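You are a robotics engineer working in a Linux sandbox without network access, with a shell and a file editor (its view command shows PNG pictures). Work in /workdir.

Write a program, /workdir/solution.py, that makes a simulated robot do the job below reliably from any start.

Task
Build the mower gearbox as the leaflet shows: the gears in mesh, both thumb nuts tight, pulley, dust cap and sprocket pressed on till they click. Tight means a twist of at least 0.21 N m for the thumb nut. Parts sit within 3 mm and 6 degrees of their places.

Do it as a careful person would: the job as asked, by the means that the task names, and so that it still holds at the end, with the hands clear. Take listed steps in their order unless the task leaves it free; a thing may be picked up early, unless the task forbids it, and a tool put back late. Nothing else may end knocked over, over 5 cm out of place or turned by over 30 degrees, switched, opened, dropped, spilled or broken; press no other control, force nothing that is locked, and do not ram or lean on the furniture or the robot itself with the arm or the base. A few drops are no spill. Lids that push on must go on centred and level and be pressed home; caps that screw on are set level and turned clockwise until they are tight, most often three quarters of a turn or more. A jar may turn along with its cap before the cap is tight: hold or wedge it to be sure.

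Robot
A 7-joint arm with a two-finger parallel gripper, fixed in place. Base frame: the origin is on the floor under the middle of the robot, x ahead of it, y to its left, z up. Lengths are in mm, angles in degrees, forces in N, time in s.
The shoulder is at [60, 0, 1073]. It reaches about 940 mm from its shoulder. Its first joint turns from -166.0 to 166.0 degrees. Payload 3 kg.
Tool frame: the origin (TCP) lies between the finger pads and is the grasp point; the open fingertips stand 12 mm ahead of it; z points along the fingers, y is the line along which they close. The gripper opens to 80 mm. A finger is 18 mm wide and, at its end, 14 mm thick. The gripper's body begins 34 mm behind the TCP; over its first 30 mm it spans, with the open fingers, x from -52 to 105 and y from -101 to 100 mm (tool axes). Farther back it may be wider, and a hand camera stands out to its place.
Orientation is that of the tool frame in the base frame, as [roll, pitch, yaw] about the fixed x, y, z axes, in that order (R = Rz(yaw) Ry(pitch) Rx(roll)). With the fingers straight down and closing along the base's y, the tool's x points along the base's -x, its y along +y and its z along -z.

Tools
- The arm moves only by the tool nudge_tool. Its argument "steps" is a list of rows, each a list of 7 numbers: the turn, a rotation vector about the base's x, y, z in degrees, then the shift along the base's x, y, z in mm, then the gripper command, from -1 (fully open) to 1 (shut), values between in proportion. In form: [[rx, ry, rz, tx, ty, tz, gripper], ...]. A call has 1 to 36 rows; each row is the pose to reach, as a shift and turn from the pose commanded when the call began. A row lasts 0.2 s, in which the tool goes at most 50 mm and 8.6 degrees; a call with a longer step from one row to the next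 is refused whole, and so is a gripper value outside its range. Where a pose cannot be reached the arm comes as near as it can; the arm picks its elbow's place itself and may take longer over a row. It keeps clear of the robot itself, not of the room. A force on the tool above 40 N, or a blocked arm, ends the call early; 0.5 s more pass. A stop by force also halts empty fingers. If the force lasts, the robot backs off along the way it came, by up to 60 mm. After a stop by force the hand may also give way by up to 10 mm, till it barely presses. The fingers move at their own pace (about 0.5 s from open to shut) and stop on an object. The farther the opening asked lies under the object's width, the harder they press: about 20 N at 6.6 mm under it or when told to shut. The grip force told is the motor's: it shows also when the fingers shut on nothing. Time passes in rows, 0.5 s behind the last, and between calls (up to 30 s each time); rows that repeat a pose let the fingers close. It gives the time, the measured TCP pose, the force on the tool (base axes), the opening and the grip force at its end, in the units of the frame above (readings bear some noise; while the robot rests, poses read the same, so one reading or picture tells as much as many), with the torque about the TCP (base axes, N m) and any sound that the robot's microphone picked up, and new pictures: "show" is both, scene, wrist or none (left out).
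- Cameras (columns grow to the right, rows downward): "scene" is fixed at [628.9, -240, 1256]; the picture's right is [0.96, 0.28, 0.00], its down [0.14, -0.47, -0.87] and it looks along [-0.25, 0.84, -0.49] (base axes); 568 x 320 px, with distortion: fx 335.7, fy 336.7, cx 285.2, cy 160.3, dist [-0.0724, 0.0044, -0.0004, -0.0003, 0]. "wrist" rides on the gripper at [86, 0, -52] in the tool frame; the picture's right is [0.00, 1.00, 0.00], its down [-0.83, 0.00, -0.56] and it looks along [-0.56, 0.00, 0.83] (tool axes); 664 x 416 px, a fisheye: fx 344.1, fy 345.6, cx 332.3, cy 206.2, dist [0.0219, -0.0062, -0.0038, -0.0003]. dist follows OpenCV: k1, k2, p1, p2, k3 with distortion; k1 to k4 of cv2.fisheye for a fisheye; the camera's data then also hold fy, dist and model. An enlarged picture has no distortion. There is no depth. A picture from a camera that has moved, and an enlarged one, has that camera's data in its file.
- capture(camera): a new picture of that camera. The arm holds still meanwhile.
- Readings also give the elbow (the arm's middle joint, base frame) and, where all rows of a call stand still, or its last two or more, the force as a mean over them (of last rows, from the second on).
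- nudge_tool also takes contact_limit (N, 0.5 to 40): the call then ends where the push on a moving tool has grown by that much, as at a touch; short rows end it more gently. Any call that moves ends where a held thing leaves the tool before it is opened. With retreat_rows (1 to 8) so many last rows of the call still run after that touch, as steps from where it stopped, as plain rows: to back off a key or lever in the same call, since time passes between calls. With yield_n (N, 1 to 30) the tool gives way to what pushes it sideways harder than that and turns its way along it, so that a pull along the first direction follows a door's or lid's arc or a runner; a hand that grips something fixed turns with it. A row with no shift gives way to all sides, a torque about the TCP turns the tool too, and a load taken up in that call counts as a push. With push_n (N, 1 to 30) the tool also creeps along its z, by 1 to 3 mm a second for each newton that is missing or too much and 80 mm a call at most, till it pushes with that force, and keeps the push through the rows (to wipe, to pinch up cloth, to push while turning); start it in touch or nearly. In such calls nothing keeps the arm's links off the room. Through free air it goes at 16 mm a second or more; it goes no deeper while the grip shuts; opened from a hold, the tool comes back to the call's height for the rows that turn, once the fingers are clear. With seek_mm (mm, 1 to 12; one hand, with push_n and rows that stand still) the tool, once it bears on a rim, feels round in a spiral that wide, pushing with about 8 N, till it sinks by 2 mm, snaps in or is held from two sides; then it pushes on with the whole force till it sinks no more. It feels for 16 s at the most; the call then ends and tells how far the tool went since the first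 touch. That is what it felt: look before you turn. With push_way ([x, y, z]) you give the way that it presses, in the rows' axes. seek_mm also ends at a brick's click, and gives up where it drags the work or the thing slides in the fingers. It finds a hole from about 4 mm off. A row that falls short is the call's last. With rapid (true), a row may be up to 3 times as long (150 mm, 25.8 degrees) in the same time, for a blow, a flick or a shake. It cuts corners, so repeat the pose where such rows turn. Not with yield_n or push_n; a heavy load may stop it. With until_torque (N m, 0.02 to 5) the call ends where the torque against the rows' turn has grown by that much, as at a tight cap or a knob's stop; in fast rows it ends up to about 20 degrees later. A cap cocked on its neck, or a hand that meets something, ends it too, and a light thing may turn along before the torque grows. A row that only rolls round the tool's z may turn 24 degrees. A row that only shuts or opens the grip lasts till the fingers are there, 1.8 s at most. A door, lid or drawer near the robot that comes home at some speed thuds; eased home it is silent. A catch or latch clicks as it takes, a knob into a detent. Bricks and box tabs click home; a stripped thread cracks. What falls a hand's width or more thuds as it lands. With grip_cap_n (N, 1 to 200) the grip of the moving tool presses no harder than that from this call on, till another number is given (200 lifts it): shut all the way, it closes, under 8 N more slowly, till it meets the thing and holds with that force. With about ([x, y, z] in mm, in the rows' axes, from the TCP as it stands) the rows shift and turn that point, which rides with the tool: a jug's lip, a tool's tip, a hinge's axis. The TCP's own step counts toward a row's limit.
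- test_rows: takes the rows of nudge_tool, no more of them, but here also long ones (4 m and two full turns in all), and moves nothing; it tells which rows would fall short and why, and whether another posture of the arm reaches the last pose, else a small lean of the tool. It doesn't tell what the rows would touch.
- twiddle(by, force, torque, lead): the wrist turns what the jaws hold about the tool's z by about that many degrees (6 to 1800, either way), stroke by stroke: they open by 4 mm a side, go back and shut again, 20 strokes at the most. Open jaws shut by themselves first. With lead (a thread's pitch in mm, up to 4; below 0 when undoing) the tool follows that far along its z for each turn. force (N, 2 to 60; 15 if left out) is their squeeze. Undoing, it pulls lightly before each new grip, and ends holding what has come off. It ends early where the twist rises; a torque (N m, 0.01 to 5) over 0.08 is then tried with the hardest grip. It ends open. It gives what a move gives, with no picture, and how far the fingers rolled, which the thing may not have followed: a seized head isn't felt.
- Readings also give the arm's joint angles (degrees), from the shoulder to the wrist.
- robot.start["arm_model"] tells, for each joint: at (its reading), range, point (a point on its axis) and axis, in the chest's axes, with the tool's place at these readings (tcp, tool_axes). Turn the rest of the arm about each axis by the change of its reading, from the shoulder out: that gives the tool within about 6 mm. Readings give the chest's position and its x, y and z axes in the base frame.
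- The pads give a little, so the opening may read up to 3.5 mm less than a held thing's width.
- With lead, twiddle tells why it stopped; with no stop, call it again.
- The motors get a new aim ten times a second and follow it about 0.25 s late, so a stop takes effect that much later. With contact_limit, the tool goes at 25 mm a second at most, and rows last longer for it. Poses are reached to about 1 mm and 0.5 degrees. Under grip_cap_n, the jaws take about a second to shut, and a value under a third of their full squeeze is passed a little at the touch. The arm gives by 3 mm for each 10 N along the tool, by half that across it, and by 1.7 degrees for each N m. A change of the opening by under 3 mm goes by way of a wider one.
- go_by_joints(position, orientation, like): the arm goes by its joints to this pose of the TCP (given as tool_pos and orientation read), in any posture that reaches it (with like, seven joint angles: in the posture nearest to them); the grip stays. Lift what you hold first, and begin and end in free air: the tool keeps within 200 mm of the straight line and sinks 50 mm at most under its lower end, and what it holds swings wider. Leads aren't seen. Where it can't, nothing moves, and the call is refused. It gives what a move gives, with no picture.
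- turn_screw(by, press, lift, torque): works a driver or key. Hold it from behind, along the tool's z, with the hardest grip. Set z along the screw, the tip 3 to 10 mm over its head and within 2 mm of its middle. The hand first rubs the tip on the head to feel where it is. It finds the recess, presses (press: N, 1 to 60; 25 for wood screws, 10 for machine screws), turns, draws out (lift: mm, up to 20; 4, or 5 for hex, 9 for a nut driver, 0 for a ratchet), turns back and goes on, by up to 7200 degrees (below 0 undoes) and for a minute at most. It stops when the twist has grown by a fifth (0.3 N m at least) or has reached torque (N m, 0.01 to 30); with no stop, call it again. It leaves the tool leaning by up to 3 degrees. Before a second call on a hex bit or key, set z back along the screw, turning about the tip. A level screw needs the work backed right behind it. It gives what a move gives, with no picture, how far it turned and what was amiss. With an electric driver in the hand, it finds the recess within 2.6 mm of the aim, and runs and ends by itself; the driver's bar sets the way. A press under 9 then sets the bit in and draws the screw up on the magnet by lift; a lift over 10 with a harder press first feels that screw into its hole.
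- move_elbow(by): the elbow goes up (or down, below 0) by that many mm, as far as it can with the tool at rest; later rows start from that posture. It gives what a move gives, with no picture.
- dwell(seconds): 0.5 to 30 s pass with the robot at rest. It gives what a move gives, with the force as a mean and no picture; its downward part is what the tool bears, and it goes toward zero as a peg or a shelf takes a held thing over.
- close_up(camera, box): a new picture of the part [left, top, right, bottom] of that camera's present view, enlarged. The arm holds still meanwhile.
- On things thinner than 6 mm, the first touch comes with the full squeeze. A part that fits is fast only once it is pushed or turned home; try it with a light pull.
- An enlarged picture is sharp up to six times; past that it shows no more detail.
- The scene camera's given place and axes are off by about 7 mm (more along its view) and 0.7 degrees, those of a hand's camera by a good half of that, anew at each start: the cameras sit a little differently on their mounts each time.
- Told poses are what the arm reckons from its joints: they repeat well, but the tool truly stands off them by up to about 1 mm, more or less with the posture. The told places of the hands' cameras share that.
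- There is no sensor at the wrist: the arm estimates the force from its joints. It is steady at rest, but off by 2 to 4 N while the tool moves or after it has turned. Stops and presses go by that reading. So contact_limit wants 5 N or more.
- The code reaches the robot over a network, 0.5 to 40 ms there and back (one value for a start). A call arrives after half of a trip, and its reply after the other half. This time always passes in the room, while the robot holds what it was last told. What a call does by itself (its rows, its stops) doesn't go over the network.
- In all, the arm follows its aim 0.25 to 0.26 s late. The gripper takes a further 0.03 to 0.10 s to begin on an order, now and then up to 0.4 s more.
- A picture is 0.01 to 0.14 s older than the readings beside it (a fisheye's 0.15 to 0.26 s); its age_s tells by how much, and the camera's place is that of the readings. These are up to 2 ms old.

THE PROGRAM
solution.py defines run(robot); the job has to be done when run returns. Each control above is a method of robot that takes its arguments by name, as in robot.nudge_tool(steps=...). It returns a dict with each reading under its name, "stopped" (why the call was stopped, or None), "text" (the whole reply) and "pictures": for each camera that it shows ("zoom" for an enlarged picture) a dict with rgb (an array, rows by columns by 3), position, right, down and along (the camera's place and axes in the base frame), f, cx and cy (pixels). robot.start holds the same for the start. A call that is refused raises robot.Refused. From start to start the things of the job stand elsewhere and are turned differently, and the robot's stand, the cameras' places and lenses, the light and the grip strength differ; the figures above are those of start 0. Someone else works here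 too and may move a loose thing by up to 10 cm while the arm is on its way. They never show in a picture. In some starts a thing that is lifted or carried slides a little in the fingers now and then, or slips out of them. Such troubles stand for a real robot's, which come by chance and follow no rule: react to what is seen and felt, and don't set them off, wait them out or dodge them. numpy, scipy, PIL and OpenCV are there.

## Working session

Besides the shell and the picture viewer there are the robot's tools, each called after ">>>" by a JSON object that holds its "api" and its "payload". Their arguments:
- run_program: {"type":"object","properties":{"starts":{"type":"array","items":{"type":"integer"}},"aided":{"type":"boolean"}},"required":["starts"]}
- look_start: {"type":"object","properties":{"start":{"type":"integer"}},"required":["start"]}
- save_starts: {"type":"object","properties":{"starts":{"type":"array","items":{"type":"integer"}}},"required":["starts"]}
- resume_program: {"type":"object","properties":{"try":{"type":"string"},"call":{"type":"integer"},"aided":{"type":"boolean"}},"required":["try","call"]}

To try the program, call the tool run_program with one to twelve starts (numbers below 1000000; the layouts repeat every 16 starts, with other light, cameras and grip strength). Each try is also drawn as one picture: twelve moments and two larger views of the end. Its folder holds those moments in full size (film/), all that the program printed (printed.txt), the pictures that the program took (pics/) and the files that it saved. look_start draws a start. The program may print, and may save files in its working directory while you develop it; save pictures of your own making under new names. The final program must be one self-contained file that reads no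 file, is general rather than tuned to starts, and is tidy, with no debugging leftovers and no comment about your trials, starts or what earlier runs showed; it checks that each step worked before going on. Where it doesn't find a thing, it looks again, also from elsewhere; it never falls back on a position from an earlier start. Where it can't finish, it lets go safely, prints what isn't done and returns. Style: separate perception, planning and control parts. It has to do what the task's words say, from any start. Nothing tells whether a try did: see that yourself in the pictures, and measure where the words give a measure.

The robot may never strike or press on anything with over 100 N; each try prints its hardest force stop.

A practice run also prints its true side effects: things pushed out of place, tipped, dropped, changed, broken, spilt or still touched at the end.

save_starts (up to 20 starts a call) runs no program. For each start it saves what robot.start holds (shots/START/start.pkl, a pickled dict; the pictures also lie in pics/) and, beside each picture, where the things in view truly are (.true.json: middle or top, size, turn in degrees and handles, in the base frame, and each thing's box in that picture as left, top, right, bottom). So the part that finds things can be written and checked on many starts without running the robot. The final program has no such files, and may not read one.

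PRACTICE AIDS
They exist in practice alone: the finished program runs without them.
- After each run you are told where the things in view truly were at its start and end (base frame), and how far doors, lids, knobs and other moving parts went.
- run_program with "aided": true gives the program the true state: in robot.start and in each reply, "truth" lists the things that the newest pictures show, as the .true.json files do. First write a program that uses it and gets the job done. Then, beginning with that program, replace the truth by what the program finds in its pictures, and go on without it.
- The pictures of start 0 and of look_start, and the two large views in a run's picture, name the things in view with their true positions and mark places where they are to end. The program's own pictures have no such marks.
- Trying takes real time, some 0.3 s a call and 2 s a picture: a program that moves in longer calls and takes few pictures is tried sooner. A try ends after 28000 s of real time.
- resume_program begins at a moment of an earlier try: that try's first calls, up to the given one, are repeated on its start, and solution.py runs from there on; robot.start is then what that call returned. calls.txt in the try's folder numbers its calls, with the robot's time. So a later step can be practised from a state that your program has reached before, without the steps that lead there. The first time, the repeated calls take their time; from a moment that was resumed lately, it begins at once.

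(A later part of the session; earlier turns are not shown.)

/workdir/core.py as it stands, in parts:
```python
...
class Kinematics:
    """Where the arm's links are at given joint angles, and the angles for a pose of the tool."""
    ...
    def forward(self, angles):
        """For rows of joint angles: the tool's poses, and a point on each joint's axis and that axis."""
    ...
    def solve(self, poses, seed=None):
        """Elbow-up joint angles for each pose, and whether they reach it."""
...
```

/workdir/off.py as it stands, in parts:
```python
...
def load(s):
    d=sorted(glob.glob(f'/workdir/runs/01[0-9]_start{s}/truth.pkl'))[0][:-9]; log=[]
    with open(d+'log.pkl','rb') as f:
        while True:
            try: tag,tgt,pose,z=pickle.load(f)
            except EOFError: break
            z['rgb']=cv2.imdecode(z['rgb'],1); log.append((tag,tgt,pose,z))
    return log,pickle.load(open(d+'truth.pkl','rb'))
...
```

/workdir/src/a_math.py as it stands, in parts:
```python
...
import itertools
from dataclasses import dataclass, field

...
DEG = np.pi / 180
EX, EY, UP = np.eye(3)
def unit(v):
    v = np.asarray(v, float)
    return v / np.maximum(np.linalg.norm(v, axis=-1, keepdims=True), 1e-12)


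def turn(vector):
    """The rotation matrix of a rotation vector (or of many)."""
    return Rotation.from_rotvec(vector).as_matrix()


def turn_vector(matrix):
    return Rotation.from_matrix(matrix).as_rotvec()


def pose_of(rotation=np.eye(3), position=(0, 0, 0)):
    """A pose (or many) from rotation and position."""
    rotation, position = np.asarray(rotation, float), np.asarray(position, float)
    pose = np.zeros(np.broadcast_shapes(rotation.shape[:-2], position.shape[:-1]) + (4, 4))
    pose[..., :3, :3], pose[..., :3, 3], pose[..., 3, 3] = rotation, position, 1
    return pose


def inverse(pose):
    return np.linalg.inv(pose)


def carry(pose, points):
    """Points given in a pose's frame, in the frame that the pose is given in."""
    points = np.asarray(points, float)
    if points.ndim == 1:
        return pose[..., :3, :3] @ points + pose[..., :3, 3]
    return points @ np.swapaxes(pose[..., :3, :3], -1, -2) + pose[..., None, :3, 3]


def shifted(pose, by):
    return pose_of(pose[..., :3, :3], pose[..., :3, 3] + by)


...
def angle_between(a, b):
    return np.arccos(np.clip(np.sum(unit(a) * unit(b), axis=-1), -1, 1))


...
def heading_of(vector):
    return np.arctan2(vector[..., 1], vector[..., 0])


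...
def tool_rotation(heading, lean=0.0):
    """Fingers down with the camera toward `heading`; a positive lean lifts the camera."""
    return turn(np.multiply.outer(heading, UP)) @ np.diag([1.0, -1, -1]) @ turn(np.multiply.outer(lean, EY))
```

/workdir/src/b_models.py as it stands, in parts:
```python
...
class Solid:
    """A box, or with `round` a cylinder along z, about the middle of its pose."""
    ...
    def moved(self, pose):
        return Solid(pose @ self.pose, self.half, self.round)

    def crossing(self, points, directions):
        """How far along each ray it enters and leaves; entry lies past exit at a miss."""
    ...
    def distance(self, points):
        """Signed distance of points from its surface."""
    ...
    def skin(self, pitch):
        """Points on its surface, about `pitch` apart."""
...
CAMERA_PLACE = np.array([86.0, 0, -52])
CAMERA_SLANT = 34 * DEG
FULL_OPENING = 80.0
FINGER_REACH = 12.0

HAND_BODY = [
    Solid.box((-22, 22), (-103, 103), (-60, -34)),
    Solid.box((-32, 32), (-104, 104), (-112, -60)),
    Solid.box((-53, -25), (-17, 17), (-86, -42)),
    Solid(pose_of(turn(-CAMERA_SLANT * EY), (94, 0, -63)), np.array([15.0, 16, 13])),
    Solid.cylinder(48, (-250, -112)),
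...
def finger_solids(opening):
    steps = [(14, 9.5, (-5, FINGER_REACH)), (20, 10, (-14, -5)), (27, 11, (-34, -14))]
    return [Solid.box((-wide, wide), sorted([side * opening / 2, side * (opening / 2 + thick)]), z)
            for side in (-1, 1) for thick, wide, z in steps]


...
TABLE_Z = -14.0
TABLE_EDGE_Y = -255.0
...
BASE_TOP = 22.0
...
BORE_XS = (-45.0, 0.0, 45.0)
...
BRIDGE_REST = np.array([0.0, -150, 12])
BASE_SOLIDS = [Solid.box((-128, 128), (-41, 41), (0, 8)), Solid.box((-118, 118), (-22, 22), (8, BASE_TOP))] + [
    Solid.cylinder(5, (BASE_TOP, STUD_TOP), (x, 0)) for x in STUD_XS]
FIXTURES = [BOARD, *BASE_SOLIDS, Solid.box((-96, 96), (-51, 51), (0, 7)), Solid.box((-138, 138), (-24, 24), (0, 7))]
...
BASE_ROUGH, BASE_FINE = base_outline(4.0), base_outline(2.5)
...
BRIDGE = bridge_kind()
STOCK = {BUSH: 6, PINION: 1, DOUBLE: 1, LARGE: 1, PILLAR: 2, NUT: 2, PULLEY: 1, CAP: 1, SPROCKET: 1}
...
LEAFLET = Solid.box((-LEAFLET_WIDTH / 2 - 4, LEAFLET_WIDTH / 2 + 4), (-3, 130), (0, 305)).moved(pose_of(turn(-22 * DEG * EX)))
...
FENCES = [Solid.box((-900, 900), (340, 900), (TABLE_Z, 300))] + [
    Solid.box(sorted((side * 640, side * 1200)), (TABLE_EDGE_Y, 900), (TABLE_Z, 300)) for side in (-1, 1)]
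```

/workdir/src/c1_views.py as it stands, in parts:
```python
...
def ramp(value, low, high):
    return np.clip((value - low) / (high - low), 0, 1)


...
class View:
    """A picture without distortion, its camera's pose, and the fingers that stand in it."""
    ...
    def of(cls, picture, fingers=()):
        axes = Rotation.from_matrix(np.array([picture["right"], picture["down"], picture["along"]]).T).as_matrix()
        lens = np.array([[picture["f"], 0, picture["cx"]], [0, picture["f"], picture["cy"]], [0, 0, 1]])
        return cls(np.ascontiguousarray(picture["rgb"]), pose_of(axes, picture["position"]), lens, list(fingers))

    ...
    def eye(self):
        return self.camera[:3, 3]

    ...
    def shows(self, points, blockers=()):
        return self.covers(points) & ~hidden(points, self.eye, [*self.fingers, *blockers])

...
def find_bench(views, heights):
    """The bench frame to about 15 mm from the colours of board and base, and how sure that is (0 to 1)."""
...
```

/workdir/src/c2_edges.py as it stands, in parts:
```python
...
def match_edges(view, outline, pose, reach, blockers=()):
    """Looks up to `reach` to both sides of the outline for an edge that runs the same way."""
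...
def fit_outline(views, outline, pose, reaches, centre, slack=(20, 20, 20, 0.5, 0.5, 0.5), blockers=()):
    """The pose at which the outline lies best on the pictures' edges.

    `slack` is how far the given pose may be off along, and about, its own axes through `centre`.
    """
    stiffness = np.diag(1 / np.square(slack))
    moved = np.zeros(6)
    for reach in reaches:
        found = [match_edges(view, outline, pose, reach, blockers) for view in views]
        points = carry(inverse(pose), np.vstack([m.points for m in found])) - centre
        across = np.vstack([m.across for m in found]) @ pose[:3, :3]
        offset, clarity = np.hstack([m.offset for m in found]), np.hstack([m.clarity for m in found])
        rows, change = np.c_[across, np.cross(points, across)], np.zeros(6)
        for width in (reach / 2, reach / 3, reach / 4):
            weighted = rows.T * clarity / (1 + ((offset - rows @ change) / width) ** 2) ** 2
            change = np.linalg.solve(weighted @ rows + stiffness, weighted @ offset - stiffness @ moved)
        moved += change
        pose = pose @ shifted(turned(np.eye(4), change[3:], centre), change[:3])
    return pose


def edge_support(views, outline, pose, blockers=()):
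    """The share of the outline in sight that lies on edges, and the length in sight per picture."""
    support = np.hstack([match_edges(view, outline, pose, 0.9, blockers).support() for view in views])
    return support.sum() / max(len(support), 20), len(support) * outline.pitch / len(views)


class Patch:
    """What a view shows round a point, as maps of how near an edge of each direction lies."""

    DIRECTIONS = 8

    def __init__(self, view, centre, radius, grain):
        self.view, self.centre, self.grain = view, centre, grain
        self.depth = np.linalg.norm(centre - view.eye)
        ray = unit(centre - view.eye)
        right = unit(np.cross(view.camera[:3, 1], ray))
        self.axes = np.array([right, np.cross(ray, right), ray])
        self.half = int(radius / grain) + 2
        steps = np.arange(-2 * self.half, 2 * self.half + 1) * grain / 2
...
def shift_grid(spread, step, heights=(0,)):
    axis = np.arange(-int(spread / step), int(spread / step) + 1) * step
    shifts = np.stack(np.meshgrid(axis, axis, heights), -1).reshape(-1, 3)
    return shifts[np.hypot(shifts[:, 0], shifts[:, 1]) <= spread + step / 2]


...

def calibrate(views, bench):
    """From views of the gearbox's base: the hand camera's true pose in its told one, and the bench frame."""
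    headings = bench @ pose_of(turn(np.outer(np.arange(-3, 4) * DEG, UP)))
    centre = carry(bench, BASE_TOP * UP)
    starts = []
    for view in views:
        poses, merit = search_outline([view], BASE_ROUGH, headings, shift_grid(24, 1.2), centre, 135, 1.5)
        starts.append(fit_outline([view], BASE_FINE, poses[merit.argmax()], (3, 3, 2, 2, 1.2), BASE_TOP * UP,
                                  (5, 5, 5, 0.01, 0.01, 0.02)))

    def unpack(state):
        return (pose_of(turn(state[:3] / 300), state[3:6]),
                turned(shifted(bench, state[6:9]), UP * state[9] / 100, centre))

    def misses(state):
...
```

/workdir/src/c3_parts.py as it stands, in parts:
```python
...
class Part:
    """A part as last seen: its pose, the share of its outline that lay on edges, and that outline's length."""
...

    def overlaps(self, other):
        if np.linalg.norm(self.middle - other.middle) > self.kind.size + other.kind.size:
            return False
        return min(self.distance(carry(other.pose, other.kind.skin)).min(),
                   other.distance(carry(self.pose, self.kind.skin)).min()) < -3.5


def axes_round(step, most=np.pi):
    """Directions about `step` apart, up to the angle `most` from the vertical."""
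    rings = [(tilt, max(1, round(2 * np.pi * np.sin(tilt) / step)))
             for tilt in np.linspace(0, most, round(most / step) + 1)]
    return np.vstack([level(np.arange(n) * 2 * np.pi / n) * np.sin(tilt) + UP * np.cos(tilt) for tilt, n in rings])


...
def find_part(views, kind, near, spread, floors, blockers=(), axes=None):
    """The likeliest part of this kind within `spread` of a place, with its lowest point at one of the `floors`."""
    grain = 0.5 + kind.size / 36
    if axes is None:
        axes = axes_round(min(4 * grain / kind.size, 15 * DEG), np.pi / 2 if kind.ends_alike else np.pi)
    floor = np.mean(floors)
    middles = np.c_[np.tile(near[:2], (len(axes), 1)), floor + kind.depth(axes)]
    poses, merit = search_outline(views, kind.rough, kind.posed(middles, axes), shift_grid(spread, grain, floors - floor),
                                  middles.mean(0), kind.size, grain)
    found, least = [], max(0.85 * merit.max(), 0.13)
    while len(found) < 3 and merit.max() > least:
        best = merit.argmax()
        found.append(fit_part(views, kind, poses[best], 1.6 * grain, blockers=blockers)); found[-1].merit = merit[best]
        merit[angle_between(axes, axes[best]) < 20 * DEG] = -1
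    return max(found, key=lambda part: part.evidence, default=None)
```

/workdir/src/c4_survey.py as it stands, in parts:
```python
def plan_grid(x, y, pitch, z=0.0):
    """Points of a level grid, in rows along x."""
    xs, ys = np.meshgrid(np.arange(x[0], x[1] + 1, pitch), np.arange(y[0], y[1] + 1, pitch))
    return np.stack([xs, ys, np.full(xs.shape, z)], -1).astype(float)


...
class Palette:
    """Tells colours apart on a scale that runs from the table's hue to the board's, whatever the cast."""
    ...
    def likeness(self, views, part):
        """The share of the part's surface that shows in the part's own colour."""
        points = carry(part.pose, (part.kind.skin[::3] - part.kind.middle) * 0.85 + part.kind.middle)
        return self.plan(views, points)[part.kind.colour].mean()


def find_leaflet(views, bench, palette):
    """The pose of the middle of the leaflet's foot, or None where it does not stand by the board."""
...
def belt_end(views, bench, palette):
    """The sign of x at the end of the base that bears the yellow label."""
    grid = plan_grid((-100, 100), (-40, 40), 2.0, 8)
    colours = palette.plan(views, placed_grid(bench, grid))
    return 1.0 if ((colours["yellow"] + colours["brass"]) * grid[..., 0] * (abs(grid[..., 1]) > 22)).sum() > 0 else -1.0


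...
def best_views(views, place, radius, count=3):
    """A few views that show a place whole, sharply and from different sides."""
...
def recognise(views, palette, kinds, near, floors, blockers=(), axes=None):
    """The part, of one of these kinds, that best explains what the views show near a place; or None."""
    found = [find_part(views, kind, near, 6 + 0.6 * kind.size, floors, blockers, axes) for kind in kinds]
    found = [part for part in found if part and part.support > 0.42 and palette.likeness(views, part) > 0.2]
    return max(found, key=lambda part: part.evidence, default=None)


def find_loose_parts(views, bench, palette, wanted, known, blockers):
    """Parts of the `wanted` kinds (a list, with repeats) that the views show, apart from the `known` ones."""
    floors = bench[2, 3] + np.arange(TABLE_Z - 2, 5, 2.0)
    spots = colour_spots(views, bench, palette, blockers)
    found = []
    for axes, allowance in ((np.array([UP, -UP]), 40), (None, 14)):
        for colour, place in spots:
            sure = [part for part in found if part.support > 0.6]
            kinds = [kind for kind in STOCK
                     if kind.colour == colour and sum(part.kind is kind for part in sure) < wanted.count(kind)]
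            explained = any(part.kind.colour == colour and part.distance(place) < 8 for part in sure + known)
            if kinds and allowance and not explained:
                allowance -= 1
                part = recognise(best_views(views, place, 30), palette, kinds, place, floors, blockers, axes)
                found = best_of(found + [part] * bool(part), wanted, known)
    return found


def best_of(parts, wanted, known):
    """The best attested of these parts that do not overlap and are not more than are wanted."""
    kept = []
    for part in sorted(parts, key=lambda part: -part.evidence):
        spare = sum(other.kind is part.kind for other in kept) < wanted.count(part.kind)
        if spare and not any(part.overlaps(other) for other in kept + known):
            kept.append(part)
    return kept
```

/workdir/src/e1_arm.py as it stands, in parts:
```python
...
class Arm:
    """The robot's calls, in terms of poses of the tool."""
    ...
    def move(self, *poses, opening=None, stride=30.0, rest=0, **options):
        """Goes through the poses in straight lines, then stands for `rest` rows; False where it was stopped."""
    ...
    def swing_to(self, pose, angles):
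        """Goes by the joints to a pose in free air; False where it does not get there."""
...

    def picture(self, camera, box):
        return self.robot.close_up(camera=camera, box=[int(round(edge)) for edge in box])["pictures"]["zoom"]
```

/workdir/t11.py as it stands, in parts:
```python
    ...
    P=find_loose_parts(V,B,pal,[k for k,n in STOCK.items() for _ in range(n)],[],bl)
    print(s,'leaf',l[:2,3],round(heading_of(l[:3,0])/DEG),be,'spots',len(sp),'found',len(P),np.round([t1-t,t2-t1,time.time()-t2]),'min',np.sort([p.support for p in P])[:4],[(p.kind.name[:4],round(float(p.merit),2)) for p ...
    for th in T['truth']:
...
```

View /workdir/v/m1.png

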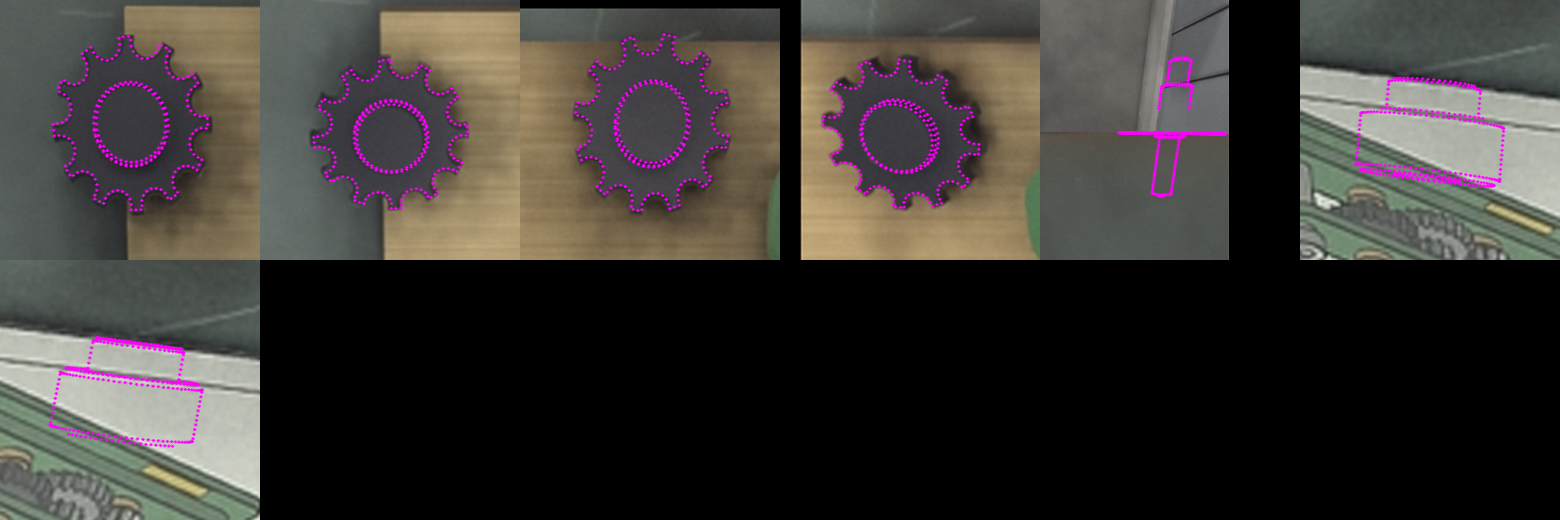

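```bash
cd /workdir; python3 - <<'EOF'
s=open('/workdir/src/c2_edges.py').read()
a=s.index("def edge_support"); b=s.index("class Patch")
s=s[:a]+'''def edge_support(views, outline, pose, blockers=()):
    """The share of the outline in sight that lies on edges, and the length in sight per picture.

    The directions of the edges count about alike, so that a straight line does not pass for a part.
    """
    hits, counts = [], []
    for view in views:
        found = match_edges(view, outline, pose, 0.9, blockers)
        groups = (heading_of(found.across @ view.camera[:3, :3]) % np.pi * 6 / np.pi).astype(int) % 6
        hits.append(np.bincount(groups, found.support(), 6))
        counts.append(np.bincount(groups, minlength=6))
    hits, counts = np.array(hits), np.array(counts)
    weights = np.minimum(counts, counts.mean(1, keepdims=True) * 0.6)
    share = (hits / np.maximum(counts, 1) * weights).sum() / max(weights.sum(), 12)
    return share, weights.sum() / 0.6 * outline.pitch / len(views)


'''+s[b:]
s=s.replace("np.arange(-3, 4) * DEG, UP)))","np.arange(-5, 6) * DEG, UP)))").replace("shift_grid(24, 1.2), centre, 135, 1.5)","shift_grid(spread, 1.5), centre, 135, 1.8)").replace("def calibrate(views, bench):","def calibrate(views, bench, spread):")
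open('/workdir/src/c2_edges.py','w').write(s)
s=open('/workdir/src/c3_parts.py').read()
s=s.replace("; found[-1].merit = merit[best]","")
a=s.index("    def overlaps"); b=s.index("def axes_round")
s=s[:a]+'''    def overlaps(self, solids):
        core = carry(self.pose, np.vstack([self.kind.skin, self.kind.middle]))
        return any(solid.distance(core).min() < -4 for solid in solids)


'''+s[b:]
open('/workdir/src/c3_parts.py','w').write(s)
s=open('/workdir/src/c4_survey.py').read()
s=s.replace("not any(part.overlaps(other) for other in kept + known)","not any(part.overlaps(other.solids) or other.overlaps(part.solids) for other in kept + known\n                             if np.linalg.norm(part.middle - other.middle) < part.kind.size + other.kind.size)")
s=s.replace("part.support > 0.42 and palette.likeness(views, part) > 0.2]","part.support > 0.42\n             and not part.overlaps(blockers) and palette.likeness(views, part) > 0.2]")
s=s.replace('''            if kinds and allowance and not explained:
                allowance -= 1
                part = recognise(best_views(views, place, 30), palette''','''            some = best_views(views, place, 30) if kinds and allowance and not explained else []
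            if len(some) > 1:
                allowance -= 1
                part = recognise(some, palette''')
open('/workdir/src/c4_survey.py','w').write(s)
s=open('t11.py').read()
s=s.replace(",[(p.kind.name[:4],round(float(p.merit),2)) for p in sorted(P,key=lambda p:p.merit)[:4]]","")
open('t11.py','w').write(s)
EOF
cat > src/c5_scene.py <<'EOF'


@dataclass
class Scene:
    """What is known of the work place: the bench frame, the leaflet, and the loose and the fitted parts."""

    bench: np.ndarray
    leaflet: np.ndarray = None
    loose: list = field(default_factory=list)
    fitted: list = field(default_factory=list)

    def place(self, x, y, z):
        """A pose on the bench, with the bench's axes."""
        return self.bench @ pose_of(position=(x, y, z))

    @property
    def floors(self):
        """The heights at which a loose part's lowest point may lie."""
        return self.bench[2, 3] + np.arange(TABLE_Z - 2, 5, 2.0)

    def blockers(self, without=None):
        """The base, the leaflet and all that is fitted: what may hide a loose part."""
        solids = [solid.moved(self.bench) for solid in BASE_SOLIDS]
        solids += [solid for part in self.fitted if part is not without for solid in part.solids]
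        return solids if self.leaflet is None else solids + [LEAFLET.moved(self.leaflet)]

    def obstacles(self, without=None):
        solids = [solid.moved(self.bench) for solid in FIXTURES + FENCES] + self.blockers(without)
        return solids + [solid for part in self.loose if part is not without for solid in part.solids]
EOF
cat > src/d2_paths.py <<'EOF'


class Terrain:
    """How high things stand over each spot of the table, also with them grown sideways by some margins."""

    PITCH = 1.5
    AREA = ((-720, 720), (-420, 480))
    MARGINS = (0.7, 2.2, 4.5, 9.0, 18.0, 36.0, 66.0)
    GAP = 0.7

    def __init__(self, scene, without=None):
        self.to_bench = inverse(scene.bench)
        self.corner = np.array(self.AREA)[:, 0]
        grid = plan_grid(*self.AREA, self.PITCH, 1000)
        heights = np.float32(np.where(grid[..., 1] > TABLE_EDGE_Y, TABLE_Z, -150))
        for solid in scene.obstacles(without):
            solid = solid.moved(self.to_bench)
            reach = (np.abs(solid.pose[:3, :3]) @ solid.half)[:2] + self.PITCH
            (left, top), (right, bottom) = (self._cells(solid.pose[:2, 3] + side * reach) for side in (-1, 1))
            window = np.s_[top:bottom + 1, left:right + 1]
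            enter, leave = solid.crossing(grid[window], -UP)
            heights[window] = np.maximum(heights[window], np.where(enter < leave, 1000 - enter, -150))
        self.maps, grown = [], 0
        for margin in self.MARGINS:
            cells = int(np.ceil(margin / self.PITCH)) - grown
            heights = cv2.dilate(heights, cv2.getStructuringElement(cv2.MORPH_ELLIPSE, (2 * cells + 1,) * 2))
            self.maps.append(heights)
            grown += cells

    def _cells(self, points):
        limit = np.ptp(self.AREA, axis=1) / self.PITCH
        return np.clip((points[..., :2] - self.corner) / self.PITCH + 0.5, 0, limit).astype(np.int32)

    def headroom(self, points, level):
        """How far points lie over what stands within the margin of that level."""
        points = points @ self.to_bench[:3, :3].T + self.to_bench[:3, 3]
        cells = self._cells(points)
        return points[..., 2] - self.maps[level][cells[..., 1], cells[..., 0]]

    def room(self, poses, points, levels=5):
        """For each pose of a body: how many of the margins its points keep, 0 where they touch."""
        kept, left = np.zeros(len(poses), int), np.arange(len(poses))
        for level in range(levels):
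            chunks = np.array_split(left, len(left) * len(points) // 200000 + 1)
            left = np.concatenate([chunk[(self.headroom(carry(poses[chunk], points), level) > self.GAP).all(-1)]
                                   for chunk in chunks])
            kept[left] += 1
        return kept


@lru_cache
def hand_points(opening, coarse=False):
    """Points on the hand and its fingers, in the tool frame."""
    body = [Solid(solid.pose, solid.half + 1.5, solid.round).skin(200 if coarse else 8) for solid in HAND_BODY]
    return np.vstack(body + [solid.skin(200 if coarse else 5) for solid in finger_solids(opening)])


def hand_with(held, opening):
    """Points on the hand and on the part that it holds, given as (kind, its pose in the tool frame)."""
    points = hand_points(round(opening))
    return points if held is None else np.vstack([points, carry(held[1], held[0].skin)])


def postures(kinematics, terrain, poses, seed=None):
    """Joint angles for each pose, and how awkward they are: infinite where the arm cannot stand so."""
    angles, reached = kinematics.solve(poses, seed)
    joints = kinematics.forward(angles)[1]
    links = np.stack([joints[:, 5], joints[:, 6], 0.7 * joints[:, 5] + 0.3 * joints[:, 3]], 1)
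    clear = (terrain.headroom(links, -1) > 68).all(1)
    spare = np.minimum(angles - kinematics.low, kinematics.high - angles).min(1)
    awkward = 2 * ramp(-spare, -15 * DEG, 0) + 2 * ramp(-angles[:, 3], -55 * DEG, -36 * DEG)
    return angles, np.where(reached & clear, awkward + 0.1 * abs(angles[:, 6]), np.inf)


def plan_route(kinematics, terrain, start, angles, goal, goal_angles, body):
    """The lowest safe swing of the joints from over one pose to over another: both its ends, and the last angles."""
    floor = -terrain.to_bench[2, 3]
    inward = [-unit((pose[:3, 3] - kinematics.shoulder) * (1, 1, 0)) for pose in (start, goal)]
    for height, drawn_in in itertools.product((60, 120, 160, 200, 260, 320), (0, 60, 140)):
        ends = np.array([shifted(pose, UP * max(0, floor + height - pose[2, 3]) + way * drawn_in * is_far)
                         for pose, way, is_far in zip((start, goal), inward, np.array([angles, goal_angles])[:, 3] < 1.2)])
        solved, reached = kinematics.solve(ends, np.array([angles, goal_angles]))
        sweep = kinematics.forward(np.linspace(*solved, 4 + int(np.abs(solved[1] - solved[0]).max() / 0.06)))[0]
        leads = np.array([shifted(pose, share * (end[:3, 3] - pose[:3, 3]))
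                          for pose, end in zip((start, goal), ends) for share in (0.25, 0.5, 0.75)])
        if (reached.all() and (terrain.headroom(carry(sweep, body[::2]), 4) > 22).all()
                and terrain.room(leads, body, 1).all()):
            return ends[0], ends[1], solved[1]
    return None


def plan_looks(kinematics, terrain, target, heading, slant, distance, body, unlike=None):
    """Poses (with joint angles) from which the camera sees a target, the nearest to the wanted view first."""
    turns, tips = (grid.ravel() * DEG for grid in np.meshgrid(np.arange(-180, 180, 20), (-20, -10, 0, 10, 20)))
    headings, slants = heading + turns, slant + tips
    eyes = target + distance * (level(headings) * np.sin(slants)[:, None] + UP * np.cos(slants)[:, None])
    rotations = tool_rotation(headings, CAMERA_SLANT - VIEW_RISE - slants)
    poses = pose_of(rotations, eyes - rotations @ CAMERA_PLACE)
    angles, awkward = postures(kinematics, terrain, poses)
    cost = (abs(turns) + 3 * abs(tips)) / DEG / 30 + awkward
    cost[(terrain.headroom(carry(poses, body[::2]), 4) < 25).any(1)] = np.inf
    if unlike is not None:
        cost += 10 * (angle_between(eyes - target, unlike - target) < 25 * DEG)
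    return [(poses[k], angles[k]) for k in np.argsort(cost)[:4] if np.isfinite(cost[k])]
EOF
sed -i 's/^from dataclasses import dataclass, field/from dataclasses import dataclass, field\nfrom functools import lru_cache/' src/a_math.py
python3 - <<'EOF'
s=open('/workdir/src/b_models.py').read()
s=s.replace("CAMERA_SLANT = 34 * DEG\n","CAMERA_SLANT = 34 * DEG\nCAMERA_POSE = pose_of(turn(-CAMERA_SLANT * EY) @ turn(np.pi / 2 * UP), CAMERA_PLACE)\nVIEW_RISE = 7.5 * DEG       # a target this far over the picture's middle keeps clear of the fingers\n")
open('/workdir/src/b_models.py','w').write(s)
s=open('/workdir/src/e1_arm.py').read()
s=s.replace('''    def picture(self''','''    def settle(self):
        self.reading = self.robot.dwell(seconds=0.5)

    def picture(self''')
open('/workdir/src/e1_arm.py','w').write(s)
EOF
cat > src/e2_mover.py <<'EOF'


class Trouble(Exception):
    """A step did not work."""


class Mover:
    """Takes the hand safely from place to place, and takes pictures with it."""

    def __init__(self, robot):
        self.arm = Arm(robot)
        self.kinematics = Kinematics(robot.start)
        self.lens = robot.start["pictures"]["wrist"]
        self.mount = np.eye(4)
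        self.held = None

    @property
    def body(self):
        return hand_with(self.held, self.arm.opening)

    def travel(self, terrain, goal, angles):
        """Goes to a pose over the things on the table; False where there is no way."""
        arm = self.arm
        if self._is_hop(terrain, goal, angles):
            return arm.move(goal)
        route = plan_route(self.kinematics, terrain, arm.aim, arm.angles, goal, angles, self.body)
        if route is None:
            return False
        rise, arrival, arrival_angles = route
        if not np.allclose(rise, arm.aim, atol=1):
            arm.move(rise)
        return arm.swing_to(arrival, arrival_angles) and (np.allclose(arrival, goal, atol=0.01) or arm.move(goal))

    def _is_hop(self, terrain, goal, angles):
        start = self.arm.aim
        if np.abs(angles - self.arm.angles).max() > 25 * DEG or not np.allclose(start[:3, :3], goal[:3, :3], atol=0.05):
            return False
        line = shifted(start, np.linspace(0, 1, 12)[:, None] * (goal[:3, 3] - start[:3, 3]))
        return bool((terrain.headroom(carry(line, self.body), 3) > 10).all())

    def snap(self, target, radius):
        """A view from where the hand stands, enlarged to show `radius` round the target."""
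        self.arm.settle()
        ray = carry(inverse(self.arm.pose @ CAMERA_POSE), target)
        middle = self.lens["f"] * angle_between(ray, UP) * unit(ray[:2]) + (self.lens["cx"], self.lens["cy"])
        size = np.array(self.lens["rgb"].shape[1::-1])
        half = int(np.clip(self.lens["f"] * np.arctan(radius / np.linalg.norm(ray)), 40, size[1] / 2))
        middle = np.clip(np.round(middle), half, size - half)
        picture = self.arm.picture("wrist", [*(middle - half), *(middle + half)])
        view = View.of(picture, [solid.moved(self.arm.pose) for solid in finger_solids(self.arm.width)])
        view.camera = view.camera @ self.mount
        return view

    def look(self, terrain, target, heading, slant, distance, radius, unlike=None):
        """A view of the target from about the wanted side, or None where the arm cannot get one."""
        for pose, angles in plan_looks(self.kinematics, terrain, target, heading, slant, distance, self.body, unlike):
            if self.travel(terrain, pose, angles):
                return self.snap(target, radius)
        return None
EOF
cat > src/e3_scout.py <<'EOF'


class Scout:
    """Looks round and keeps the scene up to date."""

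    def __init__(self, mover):
        self.mover = mover
        self.scene, self.palette, self.belt_side = None, None, -1.0

    def look(self, terrain, place, heading, slant, distance, radius, unlike=None):
        """As `Mover.look`, with the heading in the bench frame and the angles in degrees; a list of up to one view."""
        heading = heading * DEG + heading_of(self.scene.bench[:3, 0])
        view = self.mover.look(terrain, place, heading, slant * DEG, distance, radius, unlike)
        return [] if view is None else [view]

    def explore(self):
        """Finds the bench, calibrates the hand camera on the gearbox's base and finds the parts."""
        views = self._find_base()
        views += self._sweep()
        bores = carry(self.scene.bench, [(x, 0, BASE_TOP) for x in BORE_XS])
        self._calibrate([view for view in views if view.shows(bores).all()], views, 5)
        scene = self.scene
        self.palette = Palette(views, scene.bench)
        self.belt_side = belt_end(views, scene.bench, self.palette)
        scene.leaflet = find_leaflet(views, scene.bench, self.palette)
        scene.loose = [Part(BRIDGE, scene.place(*BRIDGE_REST))]
        self._take_stock(views)

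    def _find_base(self):
        arm = self.mover.arm
        wide = [View.of(arm.picture(camera, [0, 0, *picture["rgb"].shape[1::-1]]))
                for camera, picture in arm.robot.start["pictures"].items()]
        for attempt in range(3):
            self.scene = Scene(find_bench(wide, (700, 760, 820))[0])
            self.scene.leaflet = self.scene.place(0, 150, TABLE_Z)
            views = []
            for sides, spread in (([(-90, 12, 340), (-50, 35, 330), (-130, 35, 330)], 60),
                                  ([(-170, 26, 205), (-90, 26, 205), (-10, 26, 205)], 8)):
                terrain, middle = Terrain(self.scene), carry(self.scene.bench, BASE_TOP * UP)
                views += [view for side in sides for view in self.look(terrain, middle, *side, 150)]
                if len(views) < 2 or self._calibrate(views, views, spread) < 0.45:
                    break
            else:
                return views
            wide += views
        raise Trouble("the gearbox's base was not found")

    def _calibrate(self, base_views, views, spread):
        """Corrects the camera's mount and the bench frame where the base is clearly seen; tells how clearly."""
        change, bench = calibrate(base_views, self.scene.bench, spread)
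        corrected = [replace(view, camera=view.camera @ change) for view in base_views]
        support = edge_support(corrected, BASE_FINE, bench)[0]
        if support >= 0.45:
            self.mover.mount, self.scene.bench = self.mover.mount @ change, bench
            for view in views:
                view.camera = view.camera @ change
        return support

    def _sweep(self, heading=-90, slant=12):
        terrain, xs = Terrain(self.scene), (-360, -180, 0, 180, 360)
        places = [(x, y, 0) for y, way in ((-190, 1), (-40, -1), (110, 1)) for x in xs[::way]]
        return [view for place in carry(self.scene.bench, places)
                for view in self.look(terrain, place, heading, slant, 340, 175)]

    def missing(self):
        known = [part.kind for part in self.scene.loose + self.scene.fitted]
        return [kind for kind, count in STOCK.items() for _ in range(count - known.count(kind))]

    def _take_stock(self, views):
        scene = self.scene
        blockers = scene.blockers() + [solid for part in scene.loose if part.kind is BRIDGE for solid in part.solids]
        scene.loose += find_loose_parts(views, scene.bench, self.palette, self.missing(), scene.loose, blockers)
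EOF
sed -i 's/^from dataclasses import dataclass, field/from dataclasses import dataclass, field, replace/' src/a_math.py
cat > dev1.py <<'EOF'

import pickle,time
def run(robot):
    m=Mover(robot); sc=Scout(m); keep=[]
    old=Scout._take_stock
    def hook(self,views):
        pickle.dump(dict(views=[(cv2.imencode('.png',v.rgb)[1],v.camera,v.lens,[(f.pose,f.half) for f in v.fingers]) for v in views],bench=self.scene.bench,mount=m.mount),open('survey.pkl','wb')); old(self,views)
    Scout._take_stock=hook
    t=time.process_time(); sc.explore()
    print(sc.scene.bench[:3,3].round(1),m.mount[:3,3].round(1),(turn_vector(m.mount[:3,:3])*1e3).round(1),[k.name for k in sc.missing()],np.sort([p.support for p in sc.scene.loose])[:4].round(2),round(time.process_time()-t))
EOF
python3 build.py dev1.py; python3 -c "
from off import *
log,T=load(2); print(inverse(log[1][2])@View.of(log[1][3]).camera, CAMERA_POSE)
cal=pickle.load(open('v/cal.pkl','rb')); sc=Scene(cal[2][1]); sc.leaflet=sc.place(0,150,-14); t=time.time(); te=Terrain(sc); print(time.time()-t)
K=Kinematics(pickle.load(open('shots/2/start.pkl','rb'))); t=time.time()
L=plan_looks(K,te,carry(sc.bench,[360,110,0]),-135*DEG,12*DEG,340,hand_points(80)); print(len(L),time.time()-t,len(hand_points(80)),len(hand_points(80,True)))
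r=plan_route(K,te,K.tool,K.at,L[0][0],L[0][1],hand_points(80)); print(r[0][:3,3],r[1][:3,3],L[0][0][:3,3],time.time()-t)
"
```

```text
[[ -0.    -0.83  -0.56  86.41]
 [  1.    -0.     0.     1.17]
 [ -0.    -0.56   0.83 -52.28]
 [  0.     0.     0.     1.  ]] [[  0.    -0.83  -0.56  86.  ]
 [  1.     0.     0.     0.  ]
 [  0.    -0.56   0.83 -52.  ]
 [  0.     0.     0.     1.  ]]
0.32846975326538086
4 0.13837671279907227 3516 104
[  50.8  468.9 1080.1] [ 708.56  327.89 1007.71] [ 708.56  327.89 1007.71] 0.16390132904052734
```

```bash
cd /workdir && wc -l src/* && ls
```

```text
   98 src/a_math.py
  320 src/b_models.py
  121 src/c1_views.py
  185 src/c2_edges.py
   76 src/c3_parts.py
  146 src/c4_survey.py
   29 src/c5_scene.py
   59 src/d1_kin.py
  104 src/d2_paths.py
   70 src/e1_arm.py
   59 src/e2_mover.py
   72 src/e3_scout.py
 1339 total
ba.py
base0.py
build.py
core.py
core0.py
dev1.py
dev_collect.py
mont.py
off.py
ortho.py
pics
prof.py
runs
shots
solution.py
src
start0
t1.py
t10.py
t11.py
t12.py
t2.py
t3.py
t4.py
t5.py
t6.py
t7.py
t8.py
t9.py
v
```

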